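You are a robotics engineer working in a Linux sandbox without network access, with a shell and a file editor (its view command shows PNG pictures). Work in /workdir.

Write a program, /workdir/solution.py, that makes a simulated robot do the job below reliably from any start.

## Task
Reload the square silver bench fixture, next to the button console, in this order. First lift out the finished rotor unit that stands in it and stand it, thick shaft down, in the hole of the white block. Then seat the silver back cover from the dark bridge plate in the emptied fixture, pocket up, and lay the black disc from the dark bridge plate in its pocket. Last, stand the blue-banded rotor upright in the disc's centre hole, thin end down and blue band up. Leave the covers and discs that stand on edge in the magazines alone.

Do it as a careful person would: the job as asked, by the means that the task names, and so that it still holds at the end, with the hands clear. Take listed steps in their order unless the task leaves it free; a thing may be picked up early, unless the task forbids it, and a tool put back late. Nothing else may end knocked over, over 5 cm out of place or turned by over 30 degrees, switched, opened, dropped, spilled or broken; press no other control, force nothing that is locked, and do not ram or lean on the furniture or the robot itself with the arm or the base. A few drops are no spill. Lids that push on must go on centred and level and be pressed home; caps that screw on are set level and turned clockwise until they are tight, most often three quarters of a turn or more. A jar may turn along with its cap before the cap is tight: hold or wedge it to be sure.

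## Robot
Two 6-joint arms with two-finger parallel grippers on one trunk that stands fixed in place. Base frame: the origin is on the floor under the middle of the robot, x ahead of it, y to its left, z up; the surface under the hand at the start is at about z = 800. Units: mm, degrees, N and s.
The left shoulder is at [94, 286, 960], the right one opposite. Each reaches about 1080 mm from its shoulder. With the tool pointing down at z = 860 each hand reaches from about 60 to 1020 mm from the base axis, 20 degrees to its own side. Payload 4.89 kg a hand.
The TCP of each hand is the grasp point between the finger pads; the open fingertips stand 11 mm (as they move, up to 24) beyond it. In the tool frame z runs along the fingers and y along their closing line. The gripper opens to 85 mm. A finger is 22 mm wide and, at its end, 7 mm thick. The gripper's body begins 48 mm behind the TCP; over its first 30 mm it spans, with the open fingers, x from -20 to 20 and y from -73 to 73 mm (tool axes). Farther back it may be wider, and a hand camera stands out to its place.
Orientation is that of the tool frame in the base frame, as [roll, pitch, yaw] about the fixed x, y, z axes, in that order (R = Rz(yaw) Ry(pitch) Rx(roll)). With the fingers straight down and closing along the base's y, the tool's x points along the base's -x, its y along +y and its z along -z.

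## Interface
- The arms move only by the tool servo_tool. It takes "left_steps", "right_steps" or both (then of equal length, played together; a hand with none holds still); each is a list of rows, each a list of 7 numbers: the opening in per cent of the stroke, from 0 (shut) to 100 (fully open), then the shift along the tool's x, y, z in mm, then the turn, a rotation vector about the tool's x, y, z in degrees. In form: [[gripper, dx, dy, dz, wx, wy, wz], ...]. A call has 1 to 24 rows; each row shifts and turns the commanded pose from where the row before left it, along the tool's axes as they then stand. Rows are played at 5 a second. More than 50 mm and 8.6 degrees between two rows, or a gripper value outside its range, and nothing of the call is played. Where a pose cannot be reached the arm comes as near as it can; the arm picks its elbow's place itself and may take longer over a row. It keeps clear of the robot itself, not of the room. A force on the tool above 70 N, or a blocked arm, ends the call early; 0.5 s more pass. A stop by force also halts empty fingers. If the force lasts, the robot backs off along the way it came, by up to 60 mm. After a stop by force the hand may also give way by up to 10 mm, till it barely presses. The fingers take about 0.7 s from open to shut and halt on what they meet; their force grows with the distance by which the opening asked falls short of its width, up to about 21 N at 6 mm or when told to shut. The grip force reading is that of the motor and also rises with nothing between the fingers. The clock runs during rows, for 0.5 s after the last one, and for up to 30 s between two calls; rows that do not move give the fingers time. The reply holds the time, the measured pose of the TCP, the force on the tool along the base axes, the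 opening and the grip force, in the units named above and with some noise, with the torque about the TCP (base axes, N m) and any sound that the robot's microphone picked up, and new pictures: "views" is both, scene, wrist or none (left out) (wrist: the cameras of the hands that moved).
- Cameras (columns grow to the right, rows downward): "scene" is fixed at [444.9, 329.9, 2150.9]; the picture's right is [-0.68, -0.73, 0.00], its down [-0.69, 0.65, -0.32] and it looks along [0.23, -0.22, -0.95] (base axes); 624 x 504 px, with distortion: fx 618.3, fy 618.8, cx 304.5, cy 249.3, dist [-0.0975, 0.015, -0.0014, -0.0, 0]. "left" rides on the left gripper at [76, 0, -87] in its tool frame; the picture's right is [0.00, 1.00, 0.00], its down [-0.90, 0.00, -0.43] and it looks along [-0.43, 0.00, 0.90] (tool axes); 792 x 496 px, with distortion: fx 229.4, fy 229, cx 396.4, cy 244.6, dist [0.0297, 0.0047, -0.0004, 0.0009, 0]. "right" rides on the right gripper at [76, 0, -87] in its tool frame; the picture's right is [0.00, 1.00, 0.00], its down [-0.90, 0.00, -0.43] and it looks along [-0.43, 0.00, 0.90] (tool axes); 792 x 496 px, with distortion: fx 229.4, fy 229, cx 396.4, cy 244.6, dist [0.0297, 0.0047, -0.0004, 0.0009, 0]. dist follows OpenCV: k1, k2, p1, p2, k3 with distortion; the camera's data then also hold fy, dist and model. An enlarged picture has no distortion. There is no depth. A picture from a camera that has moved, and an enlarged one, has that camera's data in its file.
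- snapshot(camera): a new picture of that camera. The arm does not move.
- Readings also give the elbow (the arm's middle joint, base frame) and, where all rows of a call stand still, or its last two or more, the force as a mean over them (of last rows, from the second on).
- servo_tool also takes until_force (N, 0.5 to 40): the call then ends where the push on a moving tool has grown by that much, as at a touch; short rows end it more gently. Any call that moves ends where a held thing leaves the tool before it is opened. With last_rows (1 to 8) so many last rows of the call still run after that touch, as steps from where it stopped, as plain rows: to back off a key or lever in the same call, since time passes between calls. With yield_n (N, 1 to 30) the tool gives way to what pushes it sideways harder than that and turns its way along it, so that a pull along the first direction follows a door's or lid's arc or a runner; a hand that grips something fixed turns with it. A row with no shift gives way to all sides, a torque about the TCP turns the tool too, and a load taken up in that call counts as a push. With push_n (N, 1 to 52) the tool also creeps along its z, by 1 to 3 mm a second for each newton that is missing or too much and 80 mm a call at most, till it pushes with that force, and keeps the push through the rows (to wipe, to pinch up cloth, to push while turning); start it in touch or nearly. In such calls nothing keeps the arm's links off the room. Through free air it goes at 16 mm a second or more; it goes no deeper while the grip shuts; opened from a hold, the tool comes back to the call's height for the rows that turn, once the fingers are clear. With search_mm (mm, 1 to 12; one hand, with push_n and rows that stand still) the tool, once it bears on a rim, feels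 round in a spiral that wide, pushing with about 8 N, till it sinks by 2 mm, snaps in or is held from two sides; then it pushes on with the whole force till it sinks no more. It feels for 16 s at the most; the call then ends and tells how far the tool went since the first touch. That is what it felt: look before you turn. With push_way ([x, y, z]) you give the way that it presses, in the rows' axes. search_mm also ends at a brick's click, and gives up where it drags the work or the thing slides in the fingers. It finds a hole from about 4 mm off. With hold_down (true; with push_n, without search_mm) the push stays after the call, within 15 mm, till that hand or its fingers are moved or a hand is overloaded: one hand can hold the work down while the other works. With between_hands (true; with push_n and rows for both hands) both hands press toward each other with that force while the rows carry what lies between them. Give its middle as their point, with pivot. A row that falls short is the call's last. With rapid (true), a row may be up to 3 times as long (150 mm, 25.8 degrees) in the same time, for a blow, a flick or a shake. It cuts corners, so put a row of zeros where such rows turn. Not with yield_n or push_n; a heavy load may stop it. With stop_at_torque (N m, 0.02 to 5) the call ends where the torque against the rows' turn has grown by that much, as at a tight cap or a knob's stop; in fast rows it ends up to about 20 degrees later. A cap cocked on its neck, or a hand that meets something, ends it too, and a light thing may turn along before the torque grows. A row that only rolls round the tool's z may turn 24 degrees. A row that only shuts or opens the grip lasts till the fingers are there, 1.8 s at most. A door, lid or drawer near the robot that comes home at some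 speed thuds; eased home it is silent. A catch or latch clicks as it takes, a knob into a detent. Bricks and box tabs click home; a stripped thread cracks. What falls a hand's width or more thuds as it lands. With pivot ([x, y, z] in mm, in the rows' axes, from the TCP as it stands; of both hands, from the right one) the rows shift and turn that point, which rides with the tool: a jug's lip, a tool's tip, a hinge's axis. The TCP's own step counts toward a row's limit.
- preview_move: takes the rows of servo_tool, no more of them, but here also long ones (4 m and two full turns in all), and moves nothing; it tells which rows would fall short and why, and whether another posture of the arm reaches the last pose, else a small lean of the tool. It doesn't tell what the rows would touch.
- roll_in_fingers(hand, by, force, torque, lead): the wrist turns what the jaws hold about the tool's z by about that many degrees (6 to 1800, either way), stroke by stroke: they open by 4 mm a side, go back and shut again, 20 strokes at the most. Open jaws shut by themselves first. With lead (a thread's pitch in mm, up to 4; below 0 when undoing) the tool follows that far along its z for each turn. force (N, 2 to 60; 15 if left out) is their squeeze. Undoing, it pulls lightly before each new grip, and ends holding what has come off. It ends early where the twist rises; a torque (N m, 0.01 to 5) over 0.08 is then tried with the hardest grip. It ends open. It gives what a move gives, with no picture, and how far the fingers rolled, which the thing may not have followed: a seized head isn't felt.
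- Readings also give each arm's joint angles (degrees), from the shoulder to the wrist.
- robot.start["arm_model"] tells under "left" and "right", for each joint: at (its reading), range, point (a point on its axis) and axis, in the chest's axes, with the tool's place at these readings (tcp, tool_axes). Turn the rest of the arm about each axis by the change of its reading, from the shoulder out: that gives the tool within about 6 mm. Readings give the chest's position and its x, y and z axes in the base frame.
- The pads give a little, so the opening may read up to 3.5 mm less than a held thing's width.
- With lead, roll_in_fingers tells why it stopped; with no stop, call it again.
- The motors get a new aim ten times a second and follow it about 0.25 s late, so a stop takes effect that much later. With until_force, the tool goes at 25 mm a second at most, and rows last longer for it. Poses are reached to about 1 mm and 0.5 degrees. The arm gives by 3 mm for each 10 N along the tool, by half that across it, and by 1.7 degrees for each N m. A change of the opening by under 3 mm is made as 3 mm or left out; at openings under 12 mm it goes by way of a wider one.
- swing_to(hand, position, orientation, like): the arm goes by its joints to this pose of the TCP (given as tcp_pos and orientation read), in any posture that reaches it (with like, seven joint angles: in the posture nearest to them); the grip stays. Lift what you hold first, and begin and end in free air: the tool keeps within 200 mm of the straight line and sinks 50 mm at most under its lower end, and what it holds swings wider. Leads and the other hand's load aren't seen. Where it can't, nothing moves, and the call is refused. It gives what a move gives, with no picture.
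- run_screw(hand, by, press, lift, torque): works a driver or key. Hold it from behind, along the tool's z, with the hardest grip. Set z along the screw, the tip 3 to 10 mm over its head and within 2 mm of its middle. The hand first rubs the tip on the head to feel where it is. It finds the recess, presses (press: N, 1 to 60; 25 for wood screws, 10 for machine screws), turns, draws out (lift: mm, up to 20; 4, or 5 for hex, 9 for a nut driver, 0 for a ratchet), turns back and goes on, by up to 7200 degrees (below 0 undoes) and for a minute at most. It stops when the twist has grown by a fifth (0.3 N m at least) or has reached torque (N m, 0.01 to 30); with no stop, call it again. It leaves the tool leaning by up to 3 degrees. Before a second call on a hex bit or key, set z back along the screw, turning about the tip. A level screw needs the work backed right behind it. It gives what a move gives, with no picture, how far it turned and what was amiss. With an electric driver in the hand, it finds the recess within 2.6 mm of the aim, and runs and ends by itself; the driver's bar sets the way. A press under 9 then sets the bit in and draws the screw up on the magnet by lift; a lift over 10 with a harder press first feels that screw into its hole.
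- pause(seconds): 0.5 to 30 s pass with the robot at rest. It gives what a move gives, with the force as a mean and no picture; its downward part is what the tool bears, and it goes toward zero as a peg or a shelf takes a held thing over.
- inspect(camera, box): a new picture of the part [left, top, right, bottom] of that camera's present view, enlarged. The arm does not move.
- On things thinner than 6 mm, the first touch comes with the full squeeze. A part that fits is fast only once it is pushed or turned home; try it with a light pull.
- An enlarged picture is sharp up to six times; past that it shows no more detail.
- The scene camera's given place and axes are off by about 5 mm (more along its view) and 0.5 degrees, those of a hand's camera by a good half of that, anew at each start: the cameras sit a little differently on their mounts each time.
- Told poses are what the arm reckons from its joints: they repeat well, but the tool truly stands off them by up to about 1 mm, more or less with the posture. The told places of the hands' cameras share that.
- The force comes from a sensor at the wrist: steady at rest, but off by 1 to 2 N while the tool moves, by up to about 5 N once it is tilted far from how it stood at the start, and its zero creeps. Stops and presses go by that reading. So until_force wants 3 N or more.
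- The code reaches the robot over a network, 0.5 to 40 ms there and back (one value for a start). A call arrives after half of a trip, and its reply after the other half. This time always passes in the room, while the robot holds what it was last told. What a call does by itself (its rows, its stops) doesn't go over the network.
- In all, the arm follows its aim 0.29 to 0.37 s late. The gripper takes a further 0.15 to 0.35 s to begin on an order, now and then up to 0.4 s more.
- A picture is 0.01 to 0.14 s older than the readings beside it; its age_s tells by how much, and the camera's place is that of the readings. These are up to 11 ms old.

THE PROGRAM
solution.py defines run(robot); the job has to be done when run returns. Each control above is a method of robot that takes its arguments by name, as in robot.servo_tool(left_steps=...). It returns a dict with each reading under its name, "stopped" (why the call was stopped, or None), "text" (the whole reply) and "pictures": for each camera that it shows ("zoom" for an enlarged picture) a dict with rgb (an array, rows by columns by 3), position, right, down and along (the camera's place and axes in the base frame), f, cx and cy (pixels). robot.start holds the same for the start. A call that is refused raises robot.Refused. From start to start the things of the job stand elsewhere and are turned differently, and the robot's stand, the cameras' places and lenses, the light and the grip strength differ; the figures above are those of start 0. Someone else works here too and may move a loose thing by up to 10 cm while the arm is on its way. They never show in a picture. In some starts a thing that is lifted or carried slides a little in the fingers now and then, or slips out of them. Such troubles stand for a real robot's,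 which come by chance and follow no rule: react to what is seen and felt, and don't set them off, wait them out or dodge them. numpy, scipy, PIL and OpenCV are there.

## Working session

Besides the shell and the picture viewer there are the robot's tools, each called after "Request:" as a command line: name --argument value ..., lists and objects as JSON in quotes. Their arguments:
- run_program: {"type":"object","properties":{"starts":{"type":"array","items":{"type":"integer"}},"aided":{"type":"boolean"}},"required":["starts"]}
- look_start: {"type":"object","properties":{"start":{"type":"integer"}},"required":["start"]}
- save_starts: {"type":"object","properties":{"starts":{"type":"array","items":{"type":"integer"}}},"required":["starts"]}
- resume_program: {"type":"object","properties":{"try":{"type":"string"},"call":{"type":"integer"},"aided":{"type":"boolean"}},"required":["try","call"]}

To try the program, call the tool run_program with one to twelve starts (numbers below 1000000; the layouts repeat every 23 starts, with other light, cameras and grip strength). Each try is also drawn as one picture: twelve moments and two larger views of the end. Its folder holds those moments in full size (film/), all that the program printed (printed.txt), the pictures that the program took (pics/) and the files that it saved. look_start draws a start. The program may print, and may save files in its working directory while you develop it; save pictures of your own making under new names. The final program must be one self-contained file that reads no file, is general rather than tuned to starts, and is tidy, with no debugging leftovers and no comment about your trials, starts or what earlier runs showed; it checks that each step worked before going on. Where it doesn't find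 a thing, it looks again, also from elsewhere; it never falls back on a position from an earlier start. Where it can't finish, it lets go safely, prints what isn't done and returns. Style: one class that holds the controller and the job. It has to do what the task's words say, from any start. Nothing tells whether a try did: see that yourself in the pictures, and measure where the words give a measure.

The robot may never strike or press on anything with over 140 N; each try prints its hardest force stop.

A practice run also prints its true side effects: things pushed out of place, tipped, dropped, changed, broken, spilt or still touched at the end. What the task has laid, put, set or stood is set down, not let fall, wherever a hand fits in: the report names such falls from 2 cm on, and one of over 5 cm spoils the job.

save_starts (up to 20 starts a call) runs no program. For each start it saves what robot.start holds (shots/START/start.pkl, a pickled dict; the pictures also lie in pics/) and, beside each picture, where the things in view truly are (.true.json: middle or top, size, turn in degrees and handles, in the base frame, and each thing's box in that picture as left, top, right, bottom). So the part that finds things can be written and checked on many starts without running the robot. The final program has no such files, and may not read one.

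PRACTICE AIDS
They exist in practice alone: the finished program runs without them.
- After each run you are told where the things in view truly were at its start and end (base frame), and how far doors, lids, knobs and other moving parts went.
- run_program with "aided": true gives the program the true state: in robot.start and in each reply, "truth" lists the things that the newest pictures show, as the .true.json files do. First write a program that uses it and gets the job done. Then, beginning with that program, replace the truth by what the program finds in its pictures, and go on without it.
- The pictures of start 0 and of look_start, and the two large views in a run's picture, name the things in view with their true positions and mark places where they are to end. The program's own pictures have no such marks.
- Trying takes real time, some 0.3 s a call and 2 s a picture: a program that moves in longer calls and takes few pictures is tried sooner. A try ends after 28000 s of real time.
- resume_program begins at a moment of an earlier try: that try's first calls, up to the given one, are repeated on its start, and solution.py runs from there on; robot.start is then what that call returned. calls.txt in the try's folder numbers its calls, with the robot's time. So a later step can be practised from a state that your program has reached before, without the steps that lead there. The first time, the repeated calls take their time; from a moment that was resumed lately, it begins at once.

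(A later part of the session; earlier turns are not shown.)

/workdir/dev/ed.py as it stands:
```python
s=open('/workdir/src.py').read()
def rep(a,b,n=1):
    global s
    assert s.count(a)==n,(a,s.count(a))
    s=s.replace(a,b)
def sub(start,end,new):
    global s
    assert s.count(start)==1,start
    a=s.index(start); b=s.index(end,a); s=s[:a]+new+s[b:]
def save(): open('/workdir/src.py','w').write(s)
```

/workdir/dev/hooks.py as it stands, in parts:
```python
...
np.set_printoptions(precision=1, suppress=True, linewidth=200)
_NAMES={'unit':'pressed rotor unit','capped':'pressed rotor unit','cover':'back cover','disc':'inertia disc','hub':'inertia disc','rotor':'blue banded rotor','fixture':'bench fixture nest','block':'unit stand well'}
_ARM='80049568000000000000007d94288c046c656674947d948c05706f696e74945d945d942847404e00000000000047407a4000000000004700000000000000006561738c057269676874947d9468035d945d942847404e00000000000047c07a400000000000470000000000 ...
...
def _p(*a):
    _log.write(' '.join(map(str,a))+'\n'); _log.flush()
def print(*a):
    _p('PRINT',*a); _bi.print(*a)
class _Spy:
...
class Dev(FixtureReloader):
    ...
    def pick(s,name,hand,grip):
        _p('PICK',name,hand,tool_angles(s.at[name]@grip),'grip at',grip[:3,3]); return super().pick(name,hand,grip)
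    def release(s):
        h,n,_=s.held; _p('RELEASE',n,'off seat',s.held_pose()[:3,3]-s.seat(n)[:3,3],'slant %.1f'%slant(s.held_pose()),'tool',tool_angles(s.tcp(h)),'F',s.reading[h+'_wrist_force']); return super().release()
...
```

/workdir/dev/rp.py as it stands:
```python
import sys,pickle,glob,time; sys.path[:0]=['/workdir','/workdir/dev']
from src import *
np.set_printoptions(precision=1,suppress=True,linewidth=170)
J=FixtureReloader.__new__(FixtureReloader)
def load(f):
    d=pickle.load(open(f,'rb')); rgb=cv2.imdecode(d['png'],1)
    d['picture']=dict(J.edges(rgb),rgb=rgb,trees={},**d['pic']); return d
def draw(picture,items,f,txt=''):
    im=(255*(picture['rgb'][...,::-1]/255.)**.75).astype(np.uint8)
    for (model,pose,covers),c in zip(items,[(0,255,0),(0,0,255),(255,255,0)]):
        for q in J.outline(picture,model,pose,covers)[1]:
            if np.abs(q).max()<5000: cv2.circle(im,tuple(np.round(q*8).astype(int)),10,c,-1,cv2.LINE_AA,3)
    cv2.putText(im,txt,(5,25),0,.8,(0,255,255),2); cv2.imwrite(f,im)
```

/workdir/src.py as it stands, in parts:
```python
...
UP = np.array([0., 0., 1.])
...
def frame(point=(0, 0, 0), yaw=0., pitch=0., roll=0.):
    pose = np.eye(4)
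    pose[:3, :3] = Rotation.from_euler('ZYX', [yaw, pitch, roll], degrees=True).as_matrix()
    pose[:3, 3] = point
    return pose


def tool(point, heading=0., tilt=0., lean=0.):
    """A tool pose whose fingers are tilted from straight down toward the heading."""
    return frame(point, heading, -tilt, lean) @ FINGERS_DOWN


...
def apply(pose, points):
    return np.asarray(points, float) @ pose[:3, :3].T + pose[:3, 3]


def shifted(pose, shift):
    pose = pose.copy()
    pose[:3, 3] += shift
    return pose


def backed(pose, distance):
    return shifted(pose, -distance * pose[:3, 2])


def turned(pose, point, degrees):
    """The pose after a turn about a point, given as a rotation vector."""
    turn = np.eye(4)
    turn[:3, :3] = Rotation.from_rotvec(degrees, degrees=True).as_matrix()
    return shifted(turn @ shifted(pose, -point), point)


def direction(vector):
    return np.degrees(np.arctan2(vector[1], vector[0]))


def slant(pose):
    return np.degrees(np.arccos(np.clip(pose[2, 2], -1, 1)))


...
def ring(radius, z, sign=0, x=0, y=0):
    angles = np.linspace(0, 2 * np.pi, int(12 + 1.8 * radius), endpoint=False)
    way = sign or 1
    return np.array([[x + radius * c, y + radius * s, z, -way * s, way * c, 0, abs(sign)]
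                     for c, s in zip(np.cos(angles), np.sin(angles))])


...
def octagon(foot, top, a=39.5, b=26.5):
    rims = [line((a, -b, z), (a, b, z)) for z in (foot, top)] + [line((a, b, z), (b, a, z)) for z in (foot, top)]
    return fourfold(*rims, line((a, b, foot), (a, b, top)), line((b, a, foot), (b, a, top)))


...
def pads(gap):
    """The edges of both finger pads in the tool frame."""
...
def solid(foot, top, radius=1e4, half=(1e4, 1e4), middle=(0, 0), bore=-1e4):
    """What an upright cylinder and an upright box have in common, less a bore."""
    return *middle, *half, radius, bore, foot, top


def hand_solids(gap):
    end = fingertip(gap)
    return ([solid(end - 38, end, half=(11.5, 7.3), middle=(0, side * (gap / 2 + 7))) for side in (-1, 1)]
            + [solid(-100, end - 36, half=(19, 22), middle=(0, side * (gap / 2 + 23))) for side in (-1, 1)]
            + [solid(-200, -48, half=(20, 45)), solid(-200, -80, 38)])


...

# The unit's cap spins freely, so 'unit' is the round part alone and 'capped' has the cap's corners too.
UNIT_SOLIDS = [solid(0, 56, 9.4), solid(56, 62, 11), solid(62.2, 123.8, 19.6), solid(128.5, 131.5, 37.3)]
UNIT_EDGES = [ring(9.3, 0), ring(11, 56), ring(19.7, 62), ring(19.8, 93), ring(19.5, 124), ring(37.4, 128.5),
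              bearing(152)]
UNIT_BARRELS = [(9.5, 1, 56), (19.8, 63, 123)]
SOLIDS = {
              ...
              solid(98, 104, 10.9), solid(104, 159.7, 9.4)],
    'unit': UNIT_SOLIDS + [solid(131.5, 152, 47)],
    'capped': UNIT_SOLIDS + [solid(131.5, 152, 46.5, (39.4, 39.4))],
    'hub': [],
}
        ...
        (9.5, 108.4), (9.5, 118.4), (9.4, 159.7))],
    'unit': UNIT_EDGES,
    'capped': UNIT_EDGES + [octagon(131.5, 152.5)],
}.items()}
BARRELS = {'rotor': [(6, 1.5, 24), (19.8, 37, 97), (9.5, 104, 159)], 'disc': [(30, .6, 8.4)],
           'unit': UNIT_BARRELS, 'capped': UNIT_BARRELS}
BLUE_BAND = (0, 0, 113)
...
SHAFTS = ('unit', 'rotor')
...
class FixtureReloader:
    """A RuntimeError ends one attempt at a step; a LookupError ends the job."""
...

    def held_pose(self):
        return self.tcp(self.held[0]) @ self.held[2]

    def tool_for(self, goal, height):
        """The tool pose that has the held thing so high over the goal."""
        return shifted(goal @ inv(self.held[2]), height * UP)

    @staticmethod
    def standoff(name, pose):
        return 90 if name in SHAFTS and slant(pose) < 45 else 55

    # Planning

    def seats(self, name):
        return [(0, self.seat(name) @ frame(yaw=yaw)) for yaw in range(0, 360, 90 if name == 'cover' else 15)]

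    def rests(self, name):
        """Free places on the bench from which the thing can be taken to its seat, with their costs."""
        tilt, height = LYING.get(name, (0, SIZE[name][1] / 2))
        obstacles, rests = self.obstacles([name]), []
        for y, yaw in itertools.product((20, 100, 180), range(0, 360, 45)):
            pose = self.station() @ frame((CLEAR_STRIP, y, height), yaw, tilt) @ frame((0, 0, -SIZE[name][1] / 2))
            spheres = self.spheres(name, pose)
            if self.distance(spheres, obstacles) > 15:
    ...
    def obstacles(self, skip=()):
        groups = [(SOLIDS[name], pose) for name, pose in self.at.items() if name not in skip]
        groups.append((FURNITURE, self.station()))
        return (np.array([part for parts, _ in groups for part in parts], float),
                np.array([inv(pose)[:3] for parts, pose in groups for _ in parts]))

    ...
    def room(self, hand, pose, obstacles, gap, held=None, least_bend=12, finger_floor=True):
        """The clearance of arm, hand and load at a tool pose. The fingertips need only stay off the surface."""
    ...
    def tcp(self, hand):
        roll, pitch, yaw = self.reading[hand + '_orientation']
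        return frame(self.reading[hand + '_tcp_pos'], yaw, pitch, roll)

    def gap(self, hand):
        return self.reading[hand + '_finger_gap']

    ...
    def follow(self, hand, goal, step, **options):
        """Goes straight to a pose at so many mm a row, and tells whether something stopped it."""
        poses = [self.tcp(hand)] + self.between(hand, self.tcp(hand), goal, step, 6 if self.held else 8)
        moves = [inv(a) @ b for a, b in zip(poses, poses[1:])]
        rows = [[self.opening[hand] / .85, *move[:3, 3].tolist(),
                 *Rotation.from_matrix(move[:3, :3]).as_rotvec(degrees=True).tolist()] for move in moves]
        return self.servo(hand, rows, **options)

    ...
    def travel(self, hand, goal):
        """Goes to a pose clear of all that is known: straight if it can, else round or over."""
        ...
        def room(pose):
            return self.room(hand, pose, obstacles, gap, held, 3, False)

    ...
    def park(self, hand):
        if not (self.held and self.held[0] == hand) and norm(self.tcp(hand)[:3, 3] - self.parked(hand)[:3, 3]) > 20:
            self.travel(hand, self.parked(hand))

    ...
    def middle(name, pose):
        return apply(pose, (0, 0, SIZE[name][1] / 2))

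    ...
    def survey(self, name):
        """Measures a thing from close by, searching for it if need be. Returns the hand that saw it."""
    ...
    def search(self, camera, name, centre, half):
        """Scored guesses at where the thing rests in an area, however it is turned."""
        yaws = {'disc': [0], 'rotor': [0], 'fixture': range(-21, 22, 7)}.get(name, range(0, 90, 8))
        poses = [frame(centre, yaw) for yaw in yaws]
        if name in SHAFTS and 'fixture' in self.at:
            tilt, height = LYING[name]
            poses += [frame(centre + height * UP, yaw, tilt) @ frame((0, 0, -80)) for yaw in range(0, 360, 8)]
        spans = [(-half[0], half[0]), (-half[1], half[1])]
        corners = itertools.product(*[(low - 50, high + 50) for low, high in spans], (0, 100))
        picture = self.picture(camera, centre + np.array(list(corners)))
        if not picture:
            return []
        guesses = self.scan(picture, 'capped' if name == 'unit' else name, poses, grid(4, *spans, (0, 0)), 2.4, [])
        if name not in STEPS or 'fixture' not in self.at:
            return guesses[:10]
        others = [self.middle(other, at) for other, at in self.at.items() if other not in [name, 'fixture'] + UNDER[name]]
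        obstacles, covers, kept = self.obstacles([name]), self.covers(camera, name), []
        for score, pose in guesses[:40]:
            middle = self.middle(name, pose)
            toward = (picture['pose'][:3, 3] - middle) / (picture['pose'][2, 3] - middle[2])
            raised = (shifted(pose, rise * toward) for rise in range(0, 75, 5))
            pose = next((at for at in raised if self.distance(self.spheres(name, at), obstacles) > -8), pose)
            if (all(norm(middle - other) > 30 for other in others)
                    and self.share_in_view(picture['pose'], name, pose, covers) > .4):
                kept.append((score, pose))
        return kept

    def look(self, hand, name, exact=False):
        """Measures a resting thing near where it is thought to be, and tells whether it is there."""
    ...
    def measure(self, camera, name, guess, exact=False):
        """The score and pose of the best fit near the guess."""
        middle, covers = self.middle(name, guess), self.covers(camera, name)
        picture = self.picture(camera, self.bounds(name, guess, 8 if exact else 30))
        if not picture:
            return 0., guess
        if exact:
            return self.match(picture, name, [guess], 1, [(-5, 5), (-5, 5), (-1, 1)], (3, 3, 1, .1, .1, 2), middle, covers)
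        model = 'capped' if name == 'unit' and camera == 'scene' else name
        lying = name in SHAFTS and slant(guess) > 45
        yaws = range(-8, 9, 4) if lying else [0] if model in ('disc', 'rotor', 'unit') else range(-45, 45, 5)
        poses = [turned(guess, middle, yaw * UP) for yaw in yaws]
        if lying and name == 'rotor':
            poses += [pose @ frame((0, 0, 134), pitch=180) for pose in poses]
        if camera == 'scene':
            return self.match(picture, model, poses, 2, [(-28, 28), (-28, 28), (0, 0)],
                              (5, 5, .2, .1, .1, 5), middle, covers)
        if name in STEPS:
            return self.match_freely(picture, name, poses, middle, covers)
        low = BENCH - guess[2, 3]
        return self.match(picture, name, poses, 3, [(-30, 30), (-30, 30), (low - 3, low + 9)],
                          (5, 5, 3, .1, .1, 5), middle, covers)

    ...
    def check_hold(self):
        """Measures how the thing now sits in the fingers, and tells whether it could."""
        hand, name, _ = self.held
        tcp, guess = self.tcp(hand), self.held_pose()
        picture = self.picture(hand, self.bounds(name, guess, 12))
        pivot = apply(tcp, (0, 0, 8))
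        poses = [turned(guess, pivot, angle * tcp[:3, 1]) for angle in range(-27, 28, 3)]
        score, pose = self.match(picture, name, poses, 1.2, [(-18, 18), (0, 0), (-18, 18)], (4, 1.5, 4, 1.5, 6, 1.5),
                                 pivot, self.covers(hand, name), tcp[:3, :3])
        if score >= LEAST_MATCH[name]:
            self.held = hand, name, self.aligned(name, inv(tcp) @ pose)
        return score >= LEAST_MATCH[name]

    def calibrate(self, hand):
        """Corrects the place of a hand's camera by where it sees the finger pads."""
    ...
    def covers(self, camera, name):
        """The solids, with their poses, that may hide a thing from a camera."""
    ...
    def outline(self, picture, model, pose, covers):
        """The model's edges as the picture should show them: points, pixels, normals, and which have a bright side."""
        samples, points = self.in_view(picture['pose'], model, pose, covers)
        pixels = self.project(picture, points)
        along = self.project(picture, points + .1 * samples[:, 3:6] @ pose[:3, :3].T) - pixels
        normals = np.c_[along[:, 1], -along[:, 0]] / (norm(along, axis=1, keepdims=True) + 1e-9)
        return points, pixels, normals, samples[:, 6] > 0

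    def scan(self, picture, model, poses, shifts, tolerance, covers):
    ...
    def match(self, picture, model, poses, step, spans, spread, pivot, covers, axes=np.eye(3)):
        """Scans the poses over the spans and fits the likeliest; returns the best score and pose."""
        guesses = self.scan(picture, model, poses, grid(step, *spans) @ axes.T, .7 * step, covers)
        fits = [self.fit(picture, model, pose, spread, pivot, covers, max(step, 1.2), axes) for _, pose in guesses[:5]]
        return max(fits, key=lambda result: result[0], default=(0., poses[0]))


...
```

```bash
cd /workdir/dev; OMP_NUM_THREADS=1 python3 prof.py rotor "[(19.7,np.arange(35,40,.5)),(19.8,np.arange(65.5,69,.5)),(19.7,np.arange(94,99.1,.5)),(11,np.arange(102.5,106,.5)),(9.5,np.arange(158,161,.5))]"
```

```text
31
r 19.7 35.0:16/11/26 35.5:29/19/45 36.0:36/31/61 36.5:27/41/60 37.0:15/50/57 37.5:17/47/55 38.0:34/32/53 38.5:43/20/55 39.0:32/15/42 39.5:18/12/27
r 19.8 65.5:7/18/23 66.0:9/29/35 66.5:16/37/46 67.0:28/30/48 67.5:35/20/46 68.0:28/16/39 68.5:18/15/31
r 19.7 94.0:17/5/21 94.5:19/6/23 95.0:22/10/31 95.5:30/17/45 96.0:35/22/51 96.5:33/24/50 97.0:34/26/55 97.5:39/25/59 98.0:39/26/63 98.5:29/24/51 99.0:20/16/35
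r 11 102.5:13/16/28 103.0:12/12/22 103.5:14/12/25 104.0:21/15/33 104.5:17/17/31 105.0:11/12/22 105.5:7/9/15
r 9.5 158.0:21/12/32 158.5:23/15/37 159.0:25/20/44 159.5:27/22/47 160.0:27/18/42 160.5:24/14/37
```

```bash
cd /workdir/dev; cp ../src.py src_v3.py; cat > ev_held.py <<'E'
from rp import *
import src
T={'unit':'pressed rotor unit','rotor':'blue banded rotor','cover':'back cover','disc':'inertia disc'}; Z={'unit':80,'rotor':80,'cover':12,'disc':4.3}
names=sys.argv[1].split(','); verbose=len(sys.argv)>2
stats=[]
for run in sorted(glob.glob('../runs/01[0-9]_*')+glob.glob('../runs/02[0-9]_*')):
    last=None
    for f in sorted(glob.glob(run+'/m*.pkl')):
        d=pickle.load(open(f,'rb')); model,poses,step,spans,spread,pivot,covers,axes=d['args']
        if 'held' not in d['ctx'] or not isinstance(model,str) or model not in names or len(poses)!=19: continue
        d=load(f); tcp=covers[-1][1]; gap=2*(abs(covers[-1][0][0][1])-7)
        prior=inv(tcp)@poses[9]
        if last is None or last[0]!=model or abs(prior-last[1]).max()>.02: hold=prior; new='*'
        else: hold=J.held[2]; new=' '
        J.held=('left',model,hold); J.tcp=lambda h:tcp; J.gap=lambda h:gap; J.picture=lambda *a:d['picture']
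        J.covers=lambda *a:covers[:-1]+[(hand_solids(gap),tcp)]
        t0=time.time(); sc=[]; 
        fit0=FixtureReloader.fit
        def fit(*a): r=fit0(J,*a); sc.append(r[0]); return r
        J.fit=fit
        ok=J.check_hold(); p=J.held_pose(); t=d['truth'][T[model]]
        so,po=d['result']; last=(model,J.aligned(model,inv(tcp)@po) if so>=.3-.03*(model=='rotor') else prior)
        def err(p): return (apply(p,(0,0,Z[model]))-t['centre'])@tcp[:3,:3],slant(p)-t['tilt']
        (eo,ao),(en,an)=err(po),err(p)
        stats.append((norm(eo),abs(ao),norm(en),abs(an),ok))
        if verbose or norm(en)>2.5 or abs(an)>1.6 or not ok or norm(eo)>2.5 or abs(ao)>1.6:
            print(f[8:-4],new,model,'old %.2f %s %.1f | new %s %.2f/%.2f %s %.1f (true tilt %s) %.1fs'%(so,eo,ao,ok,sc[0],max(sc[1:] or [0]),en,an,t['tilt'],time.time()-t0))
s=np.array(stats); print(len(s),'median',np.median(s,0).round(2).tolist(),'p90',np.percentile(s,90,axis=0).round(2).tolist())
E
cat > e1.py <<'E'
from ed import *
rep("[solid(-200, -48, half=(20, 45)), solid(-200, -80, 38)])","[solid(-200, -57, half=(20, 45)), solid(-200, -85, 38)])")
sub("UNIT_EDGES = [","UNIT_BARRELS","""UNIT_EDGES = [ring(radius, z) for radius, z in (
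    (9, 0), (11, 55.8), (19.7, 62), (19.8, 64.4), (19.8, 93), (19.8, 121.6), (19.6, 123.9), (37.4, 128.5))]
""")
rep("""        pivot = apply(tcp, (0, 0, 8))
        poses = [turned(guess, pivot, angle * tcp[:3, 1]) for angle in range(-27, 28, 3)]
        score, pose = self.match(picture, name, poses, 1.2, [(-18, 18), (0, 0), (-18, 18)], (4, 1.5, 4, 1.5, 6, 1.5),
                                 pivot, self.covers(hand, name), tcp[:3, :3])
""","""        pivot, covers, axes = apply(tcp, (0, 0, 6)), self.covers(hand, name), tcp[:3, :3]
        score, pose = self.fit(picture, name, guess, (.3, .2, .3, .1, .2, .1), pivot, covers, 1.2, axes)
        poses = [turned(guess, pivot, angle * axes[:, 1]) for angle in range(-36, 37, 3)]
        slid = self.match(picture, name, poses, 1.2, [(-18, 18), (0, 0), (-18, 18)], (2, .3, 2, .2, 3, .2),
                          pivot, covers, axes)
        if slid[0] > score + .04:
            score, pose = slid
""")
rep("""        tcp, guess = self.tcp(hand), self.held_pose()
""","""        tcp, guess = self.tcp(hand), self.tcp(hand) @ self.centred(self.held[2])
""")
rep("""    @staticmethod
    def aligned(name, hold):""","""    @staticmethod
    def centred(hold):
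        \"\"\"The nearest hold that has the thing's axis midway between the pads.\"\"\"
        axis = hold[:3, 2] * [1, 0, 1]
        hold = turned(hold, hold[:3, 3], np.degrees(np.cross(hold[:3, 2], axis / norm(axis))))
        return shifted(hold, (0, -hold[1, 3], 0))

    @staticmethod
    def aligned(name, hold):""")
rep("""        normals = np.c_[along[:, 1], -along[:, 0]] / (norm(along, axis=1, keepdims=True) + 1e-9)
        return points, pixels, normals, samples[:, 6] > 0
""","""        length = norm(along, axis=1)
        broadside = length > .3 * length.sum() / max(len(length), 1)
        normals = np.c_[along[:, 1], -along[:, 0]][broadside] / length[broadside, None]
        return points[broadside], pixels[broadside], normals, samples[broadside, 6] > 0
""")
save()
E
python3 e1.py; OMP_NUM_THREADS=1 python3 ev_held.py unit v & OMP_NUM_THREADS=1 python3 ev_held.py rotor,cover,disc > /tmp/o2; wait; cat /tmp/o2
```

```text
010_start5/m012 * unit old 0.41 [-1.8  0.2  0.3] 4.3 | new True 0.41/0.43 [0.2 0.2 0.7] 0.1 (true tilt 0) 0.6s
010_start5/m013   unit old 0.48 [ 0.6 -0.3  0.4] 0.1 | new True 0.48/0.48 [ 0.6 -0.3  0.4] 0.3 (true tilt 4) 0.6s
010_start5/m015   unit old 0.48 [-0.  -0.3  0.2] 0.2 | new True 0.47/0.47 [ 0.  -0.3  0.1] 0.3 (true tilt 0) 0.6s
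010_start5/m017   unit old 0.43 [-1.3  0.5 -0.4] 3.4 | new True 0.36/0.37 [ 0.5  0.4 -0.1] 0.1 (true tilt 0) 0.6s
011_start0/m028 * unit old 0.47 [ 0.1 -0.4 -0.4] 2.6 | new True 0.45/0.46 [-0.3 -0.3  0.6] 0.2 (true tilt 0) 0.6s
011_start0/m029   unit old 0.49 [-0.1  0.5 -0.1] 0.3 | new True 0.49/0.48 [-0.1  0.6  0. ] -0.1 (true tilt 3) 0.6s
011_start0/m031   unit old 0.46 [-0.7 -0.2  0.3] -0.9 | new True 0.46/0.47 [-0.5  0.1 -0. ] -0.6 (true tilt 1) 0.6s
011_start0/m033   unit old 0.43 [-0.3 -0.4 -0.1] 2.6 | new True 0.31/0.36 [ 1.  -0.6 -1.9] 0.5 (true tilt 0) 0.5s
011_start5/m012 * unit old 0.39 [ 0.7 -0.3 -0.1] 0.2 | new True 0.39/0.39 [ 0.3 -0.1  0.2] 0.2 (true tilt 0) 0.5s
011_start5/m013   unit old 0.50 [0.8 0.  0.2] 0.5 | new True 0.48/0.48 [0.8 0.  0.3] 0.2 (true tilt 0) 0.5s
011_start5/m015   unit old 0.44 [0.8 0.4 0.4] 0.5 | new True 0.44/0.44 [0.8 0.6 0.5] 0.2 (true tilt 0) 0.6s
011_start5/m017   unit old 0.38 [-6.4  0.4  6.5] 0.6 | new True 0.33/0.35 [0.3 0.5 0.4] 0.3 (true tilt 0) 0.7s
011_start7/m014 * unit old 0.42 [ 0.4 -0.3 -0. ] 0.3 | new True 0.37/0.43 [ 0.3 -0.3  0.2] 0.4 (true tilt 0) 0.6s
011_start7/m015   unit old 0.39 [ 0.5 -0.8 -0.3] 0.7 | new True 0.43/0.43 [ 0.2 -0.8 -0.1] 0.1 (true tilt 0) 0.6s
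011_start7/m017   unit old 0.38 [ 0.5 -0.4 -0.3] -0.5 | new True 0.42/0.42 [ 0.3 -0.4 -0.2] -0.0 (true tilt 1) 0.6s
011_start7/m019   unit old 0.34 [ 1.9 -0.2 -1.3] 1.4 | new True 0.34/0.39 [-0.4 -0.3 -1.6] 3.6 (true tilt 0) 0.5s
012_start0/m019 * unit old 0.54 [ 0.5 -0.5  0. ] -0.2 | new True 0.27/0.50 [ 0.1 -0.4  0.8] -0.3 (true tilt 1) 0.5s
012_start0/m020   unit old 0.48 [-0.1  0.7 -0.2] 0.3 | new True 0.47/0.47 [-0.3  0.7  0.3] 0.4 (true tilt 0) 0.6s
012_start0/m022   unit old 0.48 [0.1 0.1 0.7] 0.2 | new True 0.46/0.46 [-0.   0.1  1. ] 0.5 (true tilt 0) 0.6s
012_start0/m024   unit old 0.52 [ 0.5  0.1 -1.2] 0.7 | new True 0.47/0.47 [-0.4  0.3  0.9] 0.0 (true tilt 0) 0.6s
012_start1/m017 * unit old 0.39 [ 2.1 -1.2 -2.1] 3.9 | new True 0.39/0.43 [ 2.1 -1.3 -1.8] 1.6 (true tilt 0) 0.5s
012_start1/m018   unit old 0.25 [-15.2  -1.9   8.4] 10.9 | new True 0.37/0.37 [ 2.2 -1.8 -1.9] -1.9 (true tilt 4) 0.6s
012_start1/m030 * unit old 0.38 [ 0.8 -0.4 -1.2] -2.5 | new True 0.40/0.44 [ 0.8 -0.3 -1.3] -2.2 (true tilt 77) 0.6s
012_start1/m031   unit old 0.46 [-0.1 -1.4 -0.1] -2.2 | new True 0.15/0.45 [ 1.  -1.4 -0.6] -0.7 (true tilt 33) 0.6s
012_start1/m033   unit old 0.46 [ 0.7 -1.   0.2] -0.4 | new True 0.42/0.42 [ 0.7 -1.   0.3] -0.6 (true tilt 79) 0.5s
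012_start1/m041 * unit old 0.35 [ 0.8 -0.9  0.7] -0.4 | new True 0.42/0.43 [ 0.8 -1.   0.8] -0.4 (true tilt 77) 0.6s
012_start1/m042   unit old 0.47 [ 1.5 -0.9 -1.1] -0.1 | new True 0.05/0.42 [ 1.6 -0.9 -1. ] -0.4 (true tilt 26) 0.6s
012_start1/m044   unit old 0.46 [ 1.2 -1.   0.8] -1.2 | new True 0.24/0.42 [ 1.3 -1.   0.9] -1.9 (true tilt 80) 0.6s
012_start1/m052 * unit old 0.44 [-0.6 -0.8  0.4] -0.5 | new True 0.48/0.48 [-0.6 -1.   0.5] -0.4 (true tilt 77) 0.6s
012_start1/m067 * unit old 0.44 [ 0.  -1.4  0.7] -0.1 | new True 0.45/0.47 [-0.2 -1.3  1. ] -0.4 (true tilt 74) 0.6s
012_start1/m068   unit old 0.32 [13.5 -1.4  2.6] -81.4 | new False 0.07/0.21 [ 8.4 -1.5  6.9] -87.6 (true tilt 88) 0.6s
012_start1/m070   unit old 0.33 [ 1.6 -1.  12.7] -77.7 | new False 0.10/0.22 [ 8.4 -0.8  6.9] -87.9 (true tilt 94) 0.6s
012_start1/m072   unit old 0.37 [ 0.8 -2.1 10.5] -98.0 | new False 0.10/0.27 [ 8.2 -1.5  6.2] -87.8 (true tilt 110) 0.5s
012_start1/m074   unit old 0.33 [16.5 -2.1 -5.7] -96.7 | new True 0.09/0.33 [10.9 -1.8 -9.6] -119.1 (true tilt 123) 0.6s
012_start2/m013 * unit old 0.40 [ 2.3 -0.  -0.9] 0.4 | new True 0.43/0.47 [ 2.1  0.  -0.8] 0.9 (true tilt 0) 0.6s
012_start2/m014   unit old 0.42 [ 0.3 -0.2 -0.4] -0.1 | new True 0.37/0.45 [ 0.5 -0.1 -0.1] 0.1 (true tilt 1) 0.6s
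012_start2/m016   unit old 0.49 [ 0.1 -0.9  0.1] 1.0 | new True 0.45/0.47 [ 0.5 -0.8 -0.1] 0.4 (true tilt 0) 0.6s
012_start2/m018   unit old 0.31 [ 1.3 -0.3 -0.6] 0.2 | new True 0.40/0.41 [ 1.1 -0.3 -0.3] 0.2 (true tilt 0) 0.5s
012_start4/m017 * unit old 0.38 [ 0.2  0.2 -0.5] 1.1 | new True 0.42/0.44 [-0.2  0.2  0.5] 0.2 (true tilt 0) 0.6s
012_start4/m018   unit old 0.39 [ 0.3  0.3 -0.3] 0.9 | new True 0.44/0.45 [-0.3  0.3  0.1] 0.1 (true tilt 1) 0.6s
012_start4/m020   unit old 0.43 [0.1 0.4 0. ] -0.6 | new True 0.46/0.46 [0.  0.4 0.2] -0.2 (true tilt 1) 0.5s
012_start4/m022   unit old 0.25 [-0.6  0.7  0.1] 0.4 | new True 0.36/0.44 [-0.7  0.7 -0.5] 2.5 (true tilt 0) 0.5s
42 median [1.05, 0.64, 0.99, 0.36, 1.0] p90 [10.6, 10.2, 3.36, 3.52, 1.0]
012_start4/m060   rotor old 0.38 [ 3.9 -1.2 -1.1] 6.1 | new True 0.39/0.39 [ 0.3 -0.8 -0.9] -0.5 (true tilt 1) 0.7s
169 median [0.98, 0.48, 0.92, 0.24, 1.0] p90 [1.66, 0.88, 1.67, 0.66, 1.0]
```

```bash
cd /workdir/dev; cat > e2.py <<'E'
from ed import *
rep("""        model = 'capped' if name == 'unit' and camera == 'scene' else name
        lying = name in SHAFTS and slant(guess) > 45
        yaws = range(-8, 9, 4) if lying else [0] if model in ('disc', 'rotor', 'unit') else range(-45, 45, 5)
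        poses = [turned(guess, middle, yaw * UP) for yaw in yaws]
        if lying and name == 'rotor':
            poses += [pose @ frame((0, 0, 134), pitch=180) for pose in poses]
""","""        yaws = range(-8, 9, 4) if name in SHAFTS and slant(guess) > 45 else [0]
        spins = [0] if name in ('disc', 'rotor') else range(-45, 45, 5)
        poses = [turned(guess, middle, yaw * UP) @ frame(yaw=spin) for spin in spins for yaw in yaws]
        if name == 'rotor' and slant(guess) > 45:
            poses += [pose @ frame((0, 0, 134), pitch=180) for pose in poses]
""")
rep("""        if exact:
            return self.match(picture, name, [guess], 1, [(-5, 5), (-5, 5), (-1, 1)], (3, 3, 1, .1, .1, 2), middle, covers)
""","""        if exact:
            return self.match(picture, name, [guess], 1, [(-5, 5), (-5, 5), (-1, 1)], (3, 3, 1, .1, .1, 2),
                              middle, covers)
""")
rep("return self.match(picture, model, poses, 2, [(-28","return self.match(picture, name, poses, 2, [(-28")
rep("'capped' if name == 'unit' else name, poses","name, poses")
rep("""# The unit's cap spins freely, so 'unit' is the round part alone and 'capped' has the cap's corners too.
""","""# The unit's cap spins freely, so in a hand the unit is known by its round part, the 'spindle'.
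""")
rep("""    'unit': UNIT_SOLIDS + [solid(131.5, 152, 47)],
    'capped': UNIT_SOLIDS + [solid(131.5, 152, 46.5, (39.4, 39.4))],
""","""    'unit': UNIT_SOLIDS + [solid(131.5, 152, 46.5, (39.4, 39.4))],
    'spindle': UNIT_SOLIDS + [solid(131.5, 152, 47)],
""")
rep("""    'unit': UNIT_EDGES,
    'capped': UNIT_EDGES + [octagon(131.5, 152.5)],
""","""    'unit': UNIT_EDGES + [octagon(131.5, 152.5)],
    'spindle': UNIT_EDGES,
""")
rep("'capped': UNIT_BARRELS","'spindle': UNIT_BARRELS")
rep("""        score, pose = self.fit(picture, name, guess, (.3""","""        model = 'spindle' if name == 'unit' else name
        score, pose = self.fit(picture, model, guess, (.3""")
rep("slid = self.match(picture, name, poses","slid = self.match(picture, model, poses")
save()
E
python3 e2.py; sed -i "s/'capped'/'spindle'/g" hooks.py
cat > exp2.py <<'E'

class Exp(Dev):
    def report(s,tag,base=None):
        h,n,_=s.held; ok=Dev.check_hold(s); g=inv(s.held[2]); s.reading=s.robot.pause(seconds=1)
        ang=np.degrees(np.arccos(-g[2,2])); t=-g[0,3]/g[0,2]
        F,M=np.array(s.reading[h+'_wrist_force']),np.array(s.reading[h+'_torque']); com=''
        if base is not None:
            F,M=F-base[0],M-base[1]; r=np.array([-M[1],M[0]])/F[2]*1000; p=s.held_pose()
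            com='W %.1f com z %.1f'%(-F[2],(s.tcp(h)[:2,3]+r-p[:2,3])@p[:2,2]/(p[:2,2]@p[:2,2]))
        _p('EXP',tag,ok,'t%.0f'%s.reading['t'],'angle %.1f cross z %.1f back %.1f'%(ang,g[2,3]+t*g[2,2],t),'gap',s.gap(h),com)
    def trial(s,name,hand,angle,height,back,home):
        s.survey(name); pose=s.at[name]
        grip=frame(yaw=direction(-pose[2,:2]))@tool((0,0,height),0,angle)@frame((0,0,-back))
        _p('EXP ---',angle,height,back)
        s.opening[hand]=64; s.travel(hand,backed(pose@grip,55)); s.reading=s.robot.pause(seconds=1)
        base=np.array(s.reading[hand+'_wrist_force']),np.array(s.reading[hand+'_torque'])
        s.pick(name,hand,grip); s.report('lifted',base)
        up=frame(s.middle(name,home)*[1,1,0]+[100,0,880],direction(home[:,2]))
        s.travel(hand,s.tool_for(up,0)); s.report('erect')
        s.travel(hand,s.tool_for(home,30)); s.report('back',base)
        s.follow(hand,s.tool_for(home,-10),2,until_force=5); s.release()
    def run(s):
        s.at['fixture']=frame((550,175,800)); s.calibrate('right'); s.park('left')
        s.at['rotor']=frame((710,355,820),0,90)@frame((0,0,-80)); s.at['cover']=frame((550,175,820))
        s.at['block']=frame((978,-204,806),22); s.at['unit']=frame((978,-204,812))
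        home=frame((710,-60,827),0,77)@frame((0,0,-80))
        s.look(s.survey('unit'),'block')
        grip=inv(s.at['unit'])@backed(tool(apply(s.at['unit'],(0,0,98)),15,80),3)
        s.pick('unit','right',grip); s.report('from block')
        s.travel('right',s.tool_for(home,30)); s.report('back')
        s.follow('right',s.tool_for(home,-10),2,until_force=5); s.release()
        for c in ((80,98,3),(75,93,3),(70,88,3),(65,83,3),(80,98,9),(65,83,-2),(90,98,4.5)):
            try: s.trial('unit','right',*c,home)
            except RuntimeError as e: _p('EXP trouble',e)
def run(robot):
    try: Exp(_Spy(robot)).run()
    except Exception:
        _p(_tb.format_exc()); raise
E
cd ..; ./mk.sh dev/exp2.py; cat mk.sh
```

```text
#!/bin/sh
cat /workdir/src.py /workdir/dev/hooks.py $@ > /workdir/solution.py && python3 -m py_compile /workdir/solution.py
```

Request:
resume_program --try "012_start2" --call 233 --aided true

```text
start 2: the program crashed; ended at 308 s after 15 calls; force stops 0; side effects: none; picture: runs/016_start2/film.png
truly, at the start (base frame, mm): pressed rotor unit middle [550.0, 175.0, 884.0], turned -90.0 degrees; unit stand well top [978.0, -204.0, 812.0], turned -158.0 degrees; back cover middle [944.0, 176.0, 818.0], turned -112.0 degrees; bench fixture nest top [550.0, 175.0, 820.0], turned -90.0 degrees; inertia disc middle [858.0, 345.0, 810.0], turned -119.0 degrees; back cover pocket top [944.0, 176.0, 819.0], turned -124.0 degrees; blue banded rotor middle [950.0, -20.0, 826.0], turned -90.0 degrees; inertia disc bore top [858.0, 345.0, 791.0], turned -131.0 degrees; back cover of the pressed unit middle [550.0, 175.0, 947.0], turned to 0.0 degrees (shut 0.0, open 360.0); red emergency stop middle [565.0, -205.0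, 858.0], slid to 0.0 (shut 0.0, open 8.0); press power switch middle [526.0, -150.0, 844.0], turned to 90.0 degrees (shut 0.0, open 90.0); counter reset button middle [522.0, -100.0, 839.0], slid to -0.0 (shut 0.0, open 4.0); press button middle [522.0, -50.0, 839.0], slid to -0.0 (shut 0.0, open 4.0); back button middle [522.0, 0.0, 839.0], slid to -0.0 (shut 0.0, open 4.0); index button middle [522.0, 50.0, 839.0], slid to -0.0 (shut 0.0, open 4.0); green rack middle [545.0, -390.0, 811.0], turned -90.0 degrees
truly, at the end (base frame, mm): pressed rotor unit middle [978.0, -204.0, 892.0], turned -93.0 degrees; unit stand well top [978.0, -204.0, 812.0], turned -158.0 degrees; back cover middle [550.0, 174.0, 832.0], turned -90.0 degrees; bench fixture nest top [550.0, 175.0, 820.0], turned -90.0 degrees; inertia disc middle [549.0, 175.0, 837.0], turned -119.0 degrees; back cover pocket top [550.0, 174.0, 833.0], turned -102.0 degrees; blue banded rotor middle [710.0, 355.0, 820.0], turned -90.0 degrees; inertia disc bore top [549.0, 175.0, 818.0], turned -131.0 degrees; back cover of the pressed unit middle [978.0, -204.0, 955.0], turned to -0.5 degrees (shut 0.0, open 360.0); white unit stand middle [978.0, -204.0, 840.0], turned -158.0 degrees; red emergency stop middle [565.0, -205.0, 858.0], slid to 0.0 (shut 0.0, open 8.0); press power switch middle [526.0, -150.0, 844.0], turned to 90.0 degrees (shut 0.0, open 90.0); counter reset button middle [522.0, -100.0, 839.0], slid to -0.0 (shut 0.0, open 4.0); green rack middle [545.0, -390.0, 811.0], turned -90.0 degrees; press button middle [522.0, -50.0, 839.0], slid to -0.0 (shut 0.0, open 4.0)
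truly, parts that move: back cover of the pressed unit turns from 0 (shut) to 360 (open) degrees: 0 at the start, -0.5 to 0 on the way, -0.5 at the end; red emergency stop slides from 0 (shut) to 8 (open) mm: 0 at the start, 0 to 0 on the way, 0 at the end; press power switch turns from 0 (shut) to 90 (open) degrees: 90 at the start, 90 to 90 on the way, 90 at the end; counter reset button slides from 0 (shut) to 4 (open) mm: -0 at the start, -0 to -0 on the way, -0 at the end; press button slides from 0 (shut) to 4 (open) mm: -0 at the start, -0 to -0 on the way, -0 at the end; back button slides from 0 (shut) to 4 (open) mm: -0 at the start, -0 to -0 on the way, -0 at the end; index button slides from 0 (shut) to 4 (open) mm: -0 at the start, -0 to -0 on the way, -0 at the end; arbor press ram slides from 0 (shut) to 39 (open) mm: 0 at the start, 0 to 0 on the way, 0 at the end
Traceback (most recent call last):
  File "solution.py", line 1312, in run
    try: Exp(_Spy(robot)).run()
         ~~~~~~~~~~~~~~~~~~~~^^
  File "solution.py", line 1305, in run
    s.pick('unit','right',grip); s.report('from block')
    ~~~~~~^^^^^^^^^^^^^^^^^^^^^
  File "solution.py", line 1258, in pick
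    _p('PICK',name,hand,tool_angles(s.at[name]@grip),'grip at',grip[:3,3]); return super().pick(name,hand,grip)
                                                                                   ~~~~~~~~~~~~^^^^^^^^^^^^^^^^
  File "solution.py", line 342, in pick
    self.travel(hand, backed(expected, standoff))
    ~~~~~~~~~~~^^^^^^^^^^^^^^^^^^^^^^^^^^^^^^^^^^
  File "solution.py", line 787, in travel
    raise RuntimeError('there is no clear way')
RuntimeError: there is no clear way
```

```bash
cd /workdir; grep -E "EXP|Error" runs/016*/log.txt
```

```text
    raise RuntimeError('there is no clear way')
RuntimeError: there is no clear way
```

```bash
cd /workdir/dev; cat > t1.py <<'E'
from rp import *
J.shoulder={'right':np.array([60,-420,960.]),'left':np.array([60,420,960.])}
J.at={'fixture':frame((550,175,800)),'block':frame((978,-204,806),22),'unit':frame((978,-204,812))}
for tilt in (65,70,75,80):
  for hd in (-30,-15,0,15,30,45):
    p=backed(tool((978,-204,812+tilt+18),hd,tilt),3)
    print(tilt,hd,[round(J.room('right',backed(p,b),J.obstacles(['unit']),64),1) for b in (0,45,90)],end=' | ')
  print()
E
python3 t1.py; grep -n "tool \[" ../runs/012_start2/log.txt | head -3; tail -22 ../runs/016_start2/log.txt | head -9
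```

```text
65 -30 [np.float64(5.9), np.float64(24.9), np.float64(45.1)] | 65 -15 [np.float64(5.9), np.float64(24.9), np.float64(28.2)] | 65 0 [np.float64(5.9), np.float64(24.9), np.float64(22.3)] | 65 15 [np.float64(5.9), np.float64(24.9), np.float64(32.2)] | 65 30 [np.float64(5.9), np.float64(24.9), np.float64(45.6)] | 65 45 [np.float64(5.9), np.float64(24.9), np.float64(44.0)] | 
70 -30 [np.float64(11.7), np.float64(27.1), np.float64(19.2)] | 70 -15 [np.float64(11.7), np.float64(17.6), np.float64(5.5)] | 70 0 [np.float64(11.7), np.float64(11.9), np.float64(2.1)] | 70 15 [np.float64(11.7), np.float64(15.8), np.float64(17.1)] | 70 30 [np.float64(11.7), np.float64(27.1), np.float64(27.1)] | 70 45 [np.float64(11.7), np.float64(27.1), np.float64(42.6)] | 
75 -30 [np.float64(8.4), np.float64(20.7), np.float64(0.3)] | 75 -15 [np.float64(5.5), np.float64(12.0), np.float64(-18.6)] | 75 0 [np.float64(4.6), np.float64(5.4), np.float64(-23.0)] | 75 15 [np.float64(4.8), np.float64(0.4), np.float64(-3.8)] | 75 30 [np.float64(6.2), np.float64(18.1), np.float64(2.1)] | 75 45 [np.float64(10.4), np.float64(23.2), np.float64(29.5)] | 
80 -30 [np.float64(-11.8), np.float64(-3.6), np.float64(-0.3)] | 80 -15 [np.float64(-13.1), np.float64(-5.3), np.float64(-26.2)] | 80 0 [np.float64(-13.6), np.float64(-5.8), np.float64(-35.1)] | 80 15 [np.float64(-13.5), np.float64(-5.7), np.float64(-29.8)] | 80 30 [np.float64(-12.8), np.float64(-4.9), np.float64(-14.9)] | 80 45 [np.float64(-10.8), np.float64(-2.3), np.float64(6.3)] | 
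43:RELEASE unit off seat [-1.1 -0.2 -0.6] slant 0.2 tool [22.6 66.4 -0.4] F [-2.1, -1.2, -4.8]
61:RELEASE cover off seat [-0.4 -0.7 -0.2] slant 0.5 tool [-0.2  8.2  0.3] F [0.4, 0.6, -1.6]
77:RELEASE disc off seat [-0.6  0.8  8. ] slant 0.5 tool [-0.5  0.3 -0. ] F [-0.2, -0.1, -1.6]
  [001] t297  pads 0.94 at [ 425.6 -471.6 1092.6]  (0.3s)
  [002] t306 r:wide unit 0.52 at [ 976.7 -204.1  811.2] err [ 0.2 -0.4 -0.8] tilt 1.1/0 (0.7s)
  [003] t306 r:wide block 0.73 at [ 978.4 -204.   806. ] err [ 0.4 -0.   0. ] tilt 0.1/None (0.4s)
  [004] t306 r:wide block 0.74 at [ 978.4 -204.1  806. ] err [ 0.4 -0.1 -0. ] tilt 0.1/None (0.4s)
PICK unit right [15. 80. -0.] grip at [-3.  -0.1 98.5]
Traceback (most recent call last):
  File "solution.py", line 1312, in run
    try: Exp(_Spy(robot)).run()
         ~~~~~~~~~~~~~~~~~~~~^^
```

```bash
cd /workdir; sed -i 's/(0,0,98)),15,80),3)/(0,0,88)),35,70),3)/; s/for c in ((80,98,3).*/for c in ((70,88,3),(65,83,3),(70,88,-1),(65,83,-1),(70,88,9),(90,98,4.5),(70,91,1)):/; s/+\[100,0,880\]/+[100,0,900]/' dev/exp2.py; ./mk.sh dev/exp2.py
```

```text
(no output)
```

Request:
resume_program --try "012_start2" --call 233 --aided true

```text
start 2: the program ran to its end; ended at 795 s after 334 calls; force stops 0; side effects: stop button was changed; picture: runs/017_start2/film.png
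truly, at the start (base frame, mm): pressed rotor unit middle [550.0, 175.0, 884.0], turned -90.0 degrees; unit stand well top [978.0, -204.0, 812.0], turned -158.0 degrees; back cover middle [944.0, 176.0, 818.0], turned -112.0 degrees; bench fixture nest top [550.0, 175.0, 820.0], turned -90.0 degrees; inertia disc middle [858.0, 345.0, 810.0], turned -119.0 degrees; back cover pocket top [944.0, 176.0, 819.0], turned -124.0 degrees; blue banded rotor middle [950.0, -20.0, 826.0], turned -90.0 degrees; inertia disc bore top [858.0, 345.0, 791.0], turned -131.0 degrees; back cover of the pressed unit middle [550.0, 175.0, 947.0], turned to 0.0 degrees (shut 0.0, open 360.0); red emergency stop middle [565.0, -205.0, 858.0], slid to 0.0 (shut 0.0, open 8.0); press power switch middle [526.0, -150.0, 844.0], turned to 90.0 degrees (shut 0.0, open 90.0); counter reset button middle [522.0, -100.0, 839.0], slid to -0.0 (shut 0.0, open 4.0); press button middle [522.0, -50.0, 839.0], slid to -0.0 (shut 0.0, open 4.0); back button middle [522.0, 0.0, 839.0], slid to -0.0 (shut 0.0, open 4.0); index button middle [522.0, 50.0, 839.0], slid to -0.0 (shut 0.0, open 4.0); green rack middle [545.0, -390.0, 811.0], turned -90.0 degrees
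truly, at the end (base frame, mm): pressed rotor unit middle [710.0, -59.0, 831.0], turned -104.0 degrees; unit stand well top [978.0, -204.0, 812.0], turned -158.0 degrees; back cover middle [550.0, 174.0, 832.0], turned -90.0 degrees; bench fixture nest top [550.0, 175.0, 820.0], turned -90.0 degrees; inertia disc middle [549.0, 175.0, 837.0], turned -119.0 degrees; back cover pocket top [550.0, 174.0, 833.0], turned -102.0 degrees; blue banded rotor middle [710.0, 355.0, 820.0], turned -90.0 degrees; inertia disc bore top [549.0, 175.0, 818.0], turned -131.0 degrees; back cover of the pressed unit middle [770.0, -59.0, 848.0], turned to 0.3 degrees (shut 0.0, open 360.0); press button middle [522.0, -50.0, 839.0], slid to -0.0 (shut 0.0, open 4.0); counter reset button middle [522.0, -100.0, 839.0], slid to -0.0 (shut 0.0, open 4.0); back button middle [522.0, 0.0, 839.0], slid to -0.0 (shut 0.0, open 4.0); red emergency stop middle [565.0, -205.0, 850.0], slid to 8.0 (shut 0.0, open 8.0); press power switch middle [526.0, -150.0, 844.0], turned to 90.0 degrees (shut 0.0, open 90.0); index button middle [522.0, 50.0, 839.0], slid to -0.0 (shut 0.0, open 4.0); white unit stand middle [978.0, -204.0, 840.0], turned -158.0 degrees
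truly, parts that move: back cover of the pressed unit turns from 0 (shut) to 360 (open) degrees: 0 at the start, -1 to 0.8 on the way, 0.3 at the end; red emergency stop slides from 0 (shut) to 8 (open) mm: 0 at the start, 0 to 8 on the way, 8 at the end; press power switch turns from 0 (shut) to 90 (open) degrees: 90 at the start, 90 to 90 on the way, 90 at the end; counter reset button slides from 0 (shut) to 4 (open) mm: -0 at the start, -0 to -0 on the way, -0 at the end; press button slides from 0 (shut) to 4 (open) mm: -0 at the start, -0 to -0 on the way, -0 at the end; back button slides from 0 (shut) to 4 (open) mm: -0 at the start, -0 to -0 on the way, -0 at the end; index button slides from 0 (shut) to 4 (open) mm: -0 at the start, -0 to -0 on the way, -0 at the end; arbor press ram slides from 0 (shut) to 39 (open) mm: 0 at the start, 0 to 0 on the way, 0 at the end
```

```bash
cd /workdir; grep -E "EXP|Error" runs/017*/log.txt
```

```text
EXP from block True t330 angle 69.9 cross z 88.6 back 2.9 gap 39.7 
EXP back True t339 angle 89.2 cross z 89.1 back 7.4 gap 39.2 
EXP --- 70 88 3
EXP lifted True t434 angle 78.1 cross z 88.7 back 3.8 gap 39.2 W 11.5 com z 104.7
EXP erect True t442 angle 83.5 cross z 87.9 back 5.6 gap 39.2 
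EXP back True t448 angle 83.7 cross z 87.9 back 5.5 gap 39.2 W 11.1 com z 96.6
EXP --- 65 83 3
EXP lifted True t482 angle 84.3 cross z 81.1 back 6.7 gap 39.2 W 9.4 com z 97.0
EXP erect False t494 angle 84.3 cross z 81.1 back 6.7 gap 39.2 
EXP back True t501 angle 104.1 cross z 81.0 back 9.4 gap 39.2 W 1.6 com z -90.3
EXP --- 70 88 -1
EXP lifted True t538 angle 83.5 cross z 80.8 back 8.4 gap 39.2 W 11.2 com z 100.1
EXP erect False t549 angle 83.5 cross z 80.8 back 8.4 gap 39.2 
EXP back True t556 angle 104.2 cross z 81.7 back 9.8 gap 39.2 W 5.3 com z 46.3
EXP --- 65 83 -1
EXP trouble there is no clear way
EXP --- 70 88 9
EXP lifted True t645 angle 76.7 cross z 88.2 back 10.0 gap 39.2 W 12.3 com z 107.7
EXP erect True t653 angle 83.5 cross z 87.1 back 11.9 gap 39.2 
EXP back True t660 angle 85.0 cross z 87.0 back 12.7 gap 39.2 W 11.1 com z 108.5
EXP --- 90 98 4.5
EXP lifted True t695 angle 89.8 cross z 97.7 back 2.9 gap 39.2 W 12.5 com z 111.8
EXP erect True t728 angle 89.7 cross z 97.6 back 2.7 gap 39.2 
EXP back True t738 angle 89.8 cross z 97.9 back 2.7 gap 39.2 W 12.4 com z 108.0
EXP --- 70 91 1
EXP lifted True t771 angle 73.2 cross z 91.1 back 1.6 gap 39.2 W 12.4 com z 107.7
EXP erect True t780 angle 78.9 cross z 90.4 back 3.0 gap 39.2 
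EXP back True t787 angle 79.5 cross z 90.5 back 3.1 gap 39.2 W 12.6 com z 97.7
```

```bash
cd /workdir; python3 dev/sm.py -a 017_start2 | grep -vE "pads" | cut -c1-170 | grep -vE "search" | head -100; python3 - <<'E'
import pickle,glob
for f in sorted(glob.glob('/workdir/runs/017_start2/m*.pkl')):
    d=pickle.load(open(f,'rb')); t=d['truth'].get('red emergency stop')
    print(f[-7:-4],t and t.get('centre'),end='; ')
E
```

```text
== 017_start2
  [002] t308 r:wide unit 0.52 at [977.8 -204. 812.8] err [-2. -1.2 0.7] tilt 1.5/0
  [003] t308 r:wide block 0.75 at [978.5 -204.3 805.8] err [0.5 -0.3 -0.2] tilt 0.1/None
  [004] t308 r:wide block 0.74 at [978.5 -204.3 805.8] err [0.5 -0.3 -0.2] tilt 0.2/None
  PICK unit right [35. 70. 0.]
  [005] t313 r:exact unit 0.37 at [978.2 -204.6 811.6] err [0.1 -0.6 -0.4] tilt 0.1/0
001 [565.0, -205.0, 858.0]; 002 [565.0, -205.0, 858.0]; 003 [565.0, -205.0, 858.0]; 004 [565.0, -205.0, 858.0]; 005 [565.0, -205.0, 858.0]; 006 [565.0, -205.0, 858.0]; 007 [565.0, -205.0, 858.0]; 008 [565.0, -205.0, 858.0]; 009 [565.0, -205.0, 858.0]; 010 [565.0, -205.0, 858.0]; 011 [565.0, -205.0, 858.0]; 012 [565.0, -205.0, 858.0]; 013 [565.0, -205.0, 858.0]; 014 [565.0, -205.0, 858.0]; 015 [565.0, -205.0, 858.0]; 016 [565.0, -205.0, 858.0]; 017 [565.0, -205.0, 858.0]; 018 [565.0, -205.0, 858.0]; 019 [565.0, -205.0, 858.0]; 020 [565.0, -205.0, 858.0]; 021 [565.0, -205.0, 858.0]; 022 [565.0, -205.0, 858.0]; 023 [565.0, -205.0, 858.0]; 024 [565.0, -205.0, 858.0]; 025 [565.0, -205.0, 858.0]; 026 [565.0, -205.0, 858.0]; 027 [565.0, -205.0, 858.0]; 028 [565.0, -205.0, 858.0]; 029 [565.0, -205.0, 858.0]; 030 [565.0, -205.0, 858.0]; 031 [565.0, -205.0, 858.0]; 032 [565.0, -205.0, 858.0]; 033 [565.0, -205.0, 858.0]; 034 [565.0, -205.0, 858.0]; 035 [565.0, -205.0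, 850.0]; 036 [565.0, -205.0, 850.0]; 037 [565.0, -205.0, 850.0]; 038 [565.0, -205.0, 850.0]; 039 [565.0, -205.0, 850.0]; 040 [565.0, -205.0, 850.0]; 041 [565.0, -205.0, 850.0]; 042 [565.0, -205.0, 850.0]; 043 [565.0, -205.0, 850.0]; 044 [565.0, -205.0, 850.0]; 045 [565.0, -205.0, 850.0]; 046 [565.0, -205.0, 850.0]; 047 [565.0, -205.0, 850.0]; 048 [565.0, -205.0, 850.0]; 049 [565.0, -205.0, 850.0]; 050 [565.0, -205.0, 850.0]; 051 [565.0, -205.0, 850.0]; 052 [565.0, -205.0, 850.0]; 053 [565.0, -205.0, 850.0]; 054 [565.0, -205.0, 850.0]; 055 [565.0, -205.0, 850.0]; 056 [565.0, -205.0, 850.0]; 057 [565.0, -205.0, 850.0]; 058 [565.0, -205.0, 850.0]; 059 [565.0, -205.0, 850.0]; 060 [565.0, -205.0, 850.0]; 061 [565.0, -205.0, 850.0]; 062 [565.0, -205.0, 850.0]; 063 [565.0, -205.0, 850.0]; 064 [565.0, -205.0, 850.0]; 065 [565.0, -205.0, 850.0]; 066 [565.0, -205.0, 850.0]; 067 [565.0, -205.0, 850.0]; 068 [565.0, -205.0, 850.0]; 069 [565.0, -205.0, 850.0]; 070 [565.0, -205.0, 850.0]; 071 [565.0, -205.0, 850.0]; 072 [565.0, -205.0, 850.0]; 073 [565.0, -205.0, 850.0]; 074 [565.0, -205.0, 850.0]; 075 [565.0, -205.0, 850.0]; 076 [565.0, -205.0, 850.0]; 077 [565.0, -205.0, 850.0]; Traceback (most recent call last):
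  File "/workdir/dev/sm.py", line 15, in <module>
    bad=sc<LEAST[nm]+.08
           ~~~~~^^^^
KeyError: 'spindle'
```

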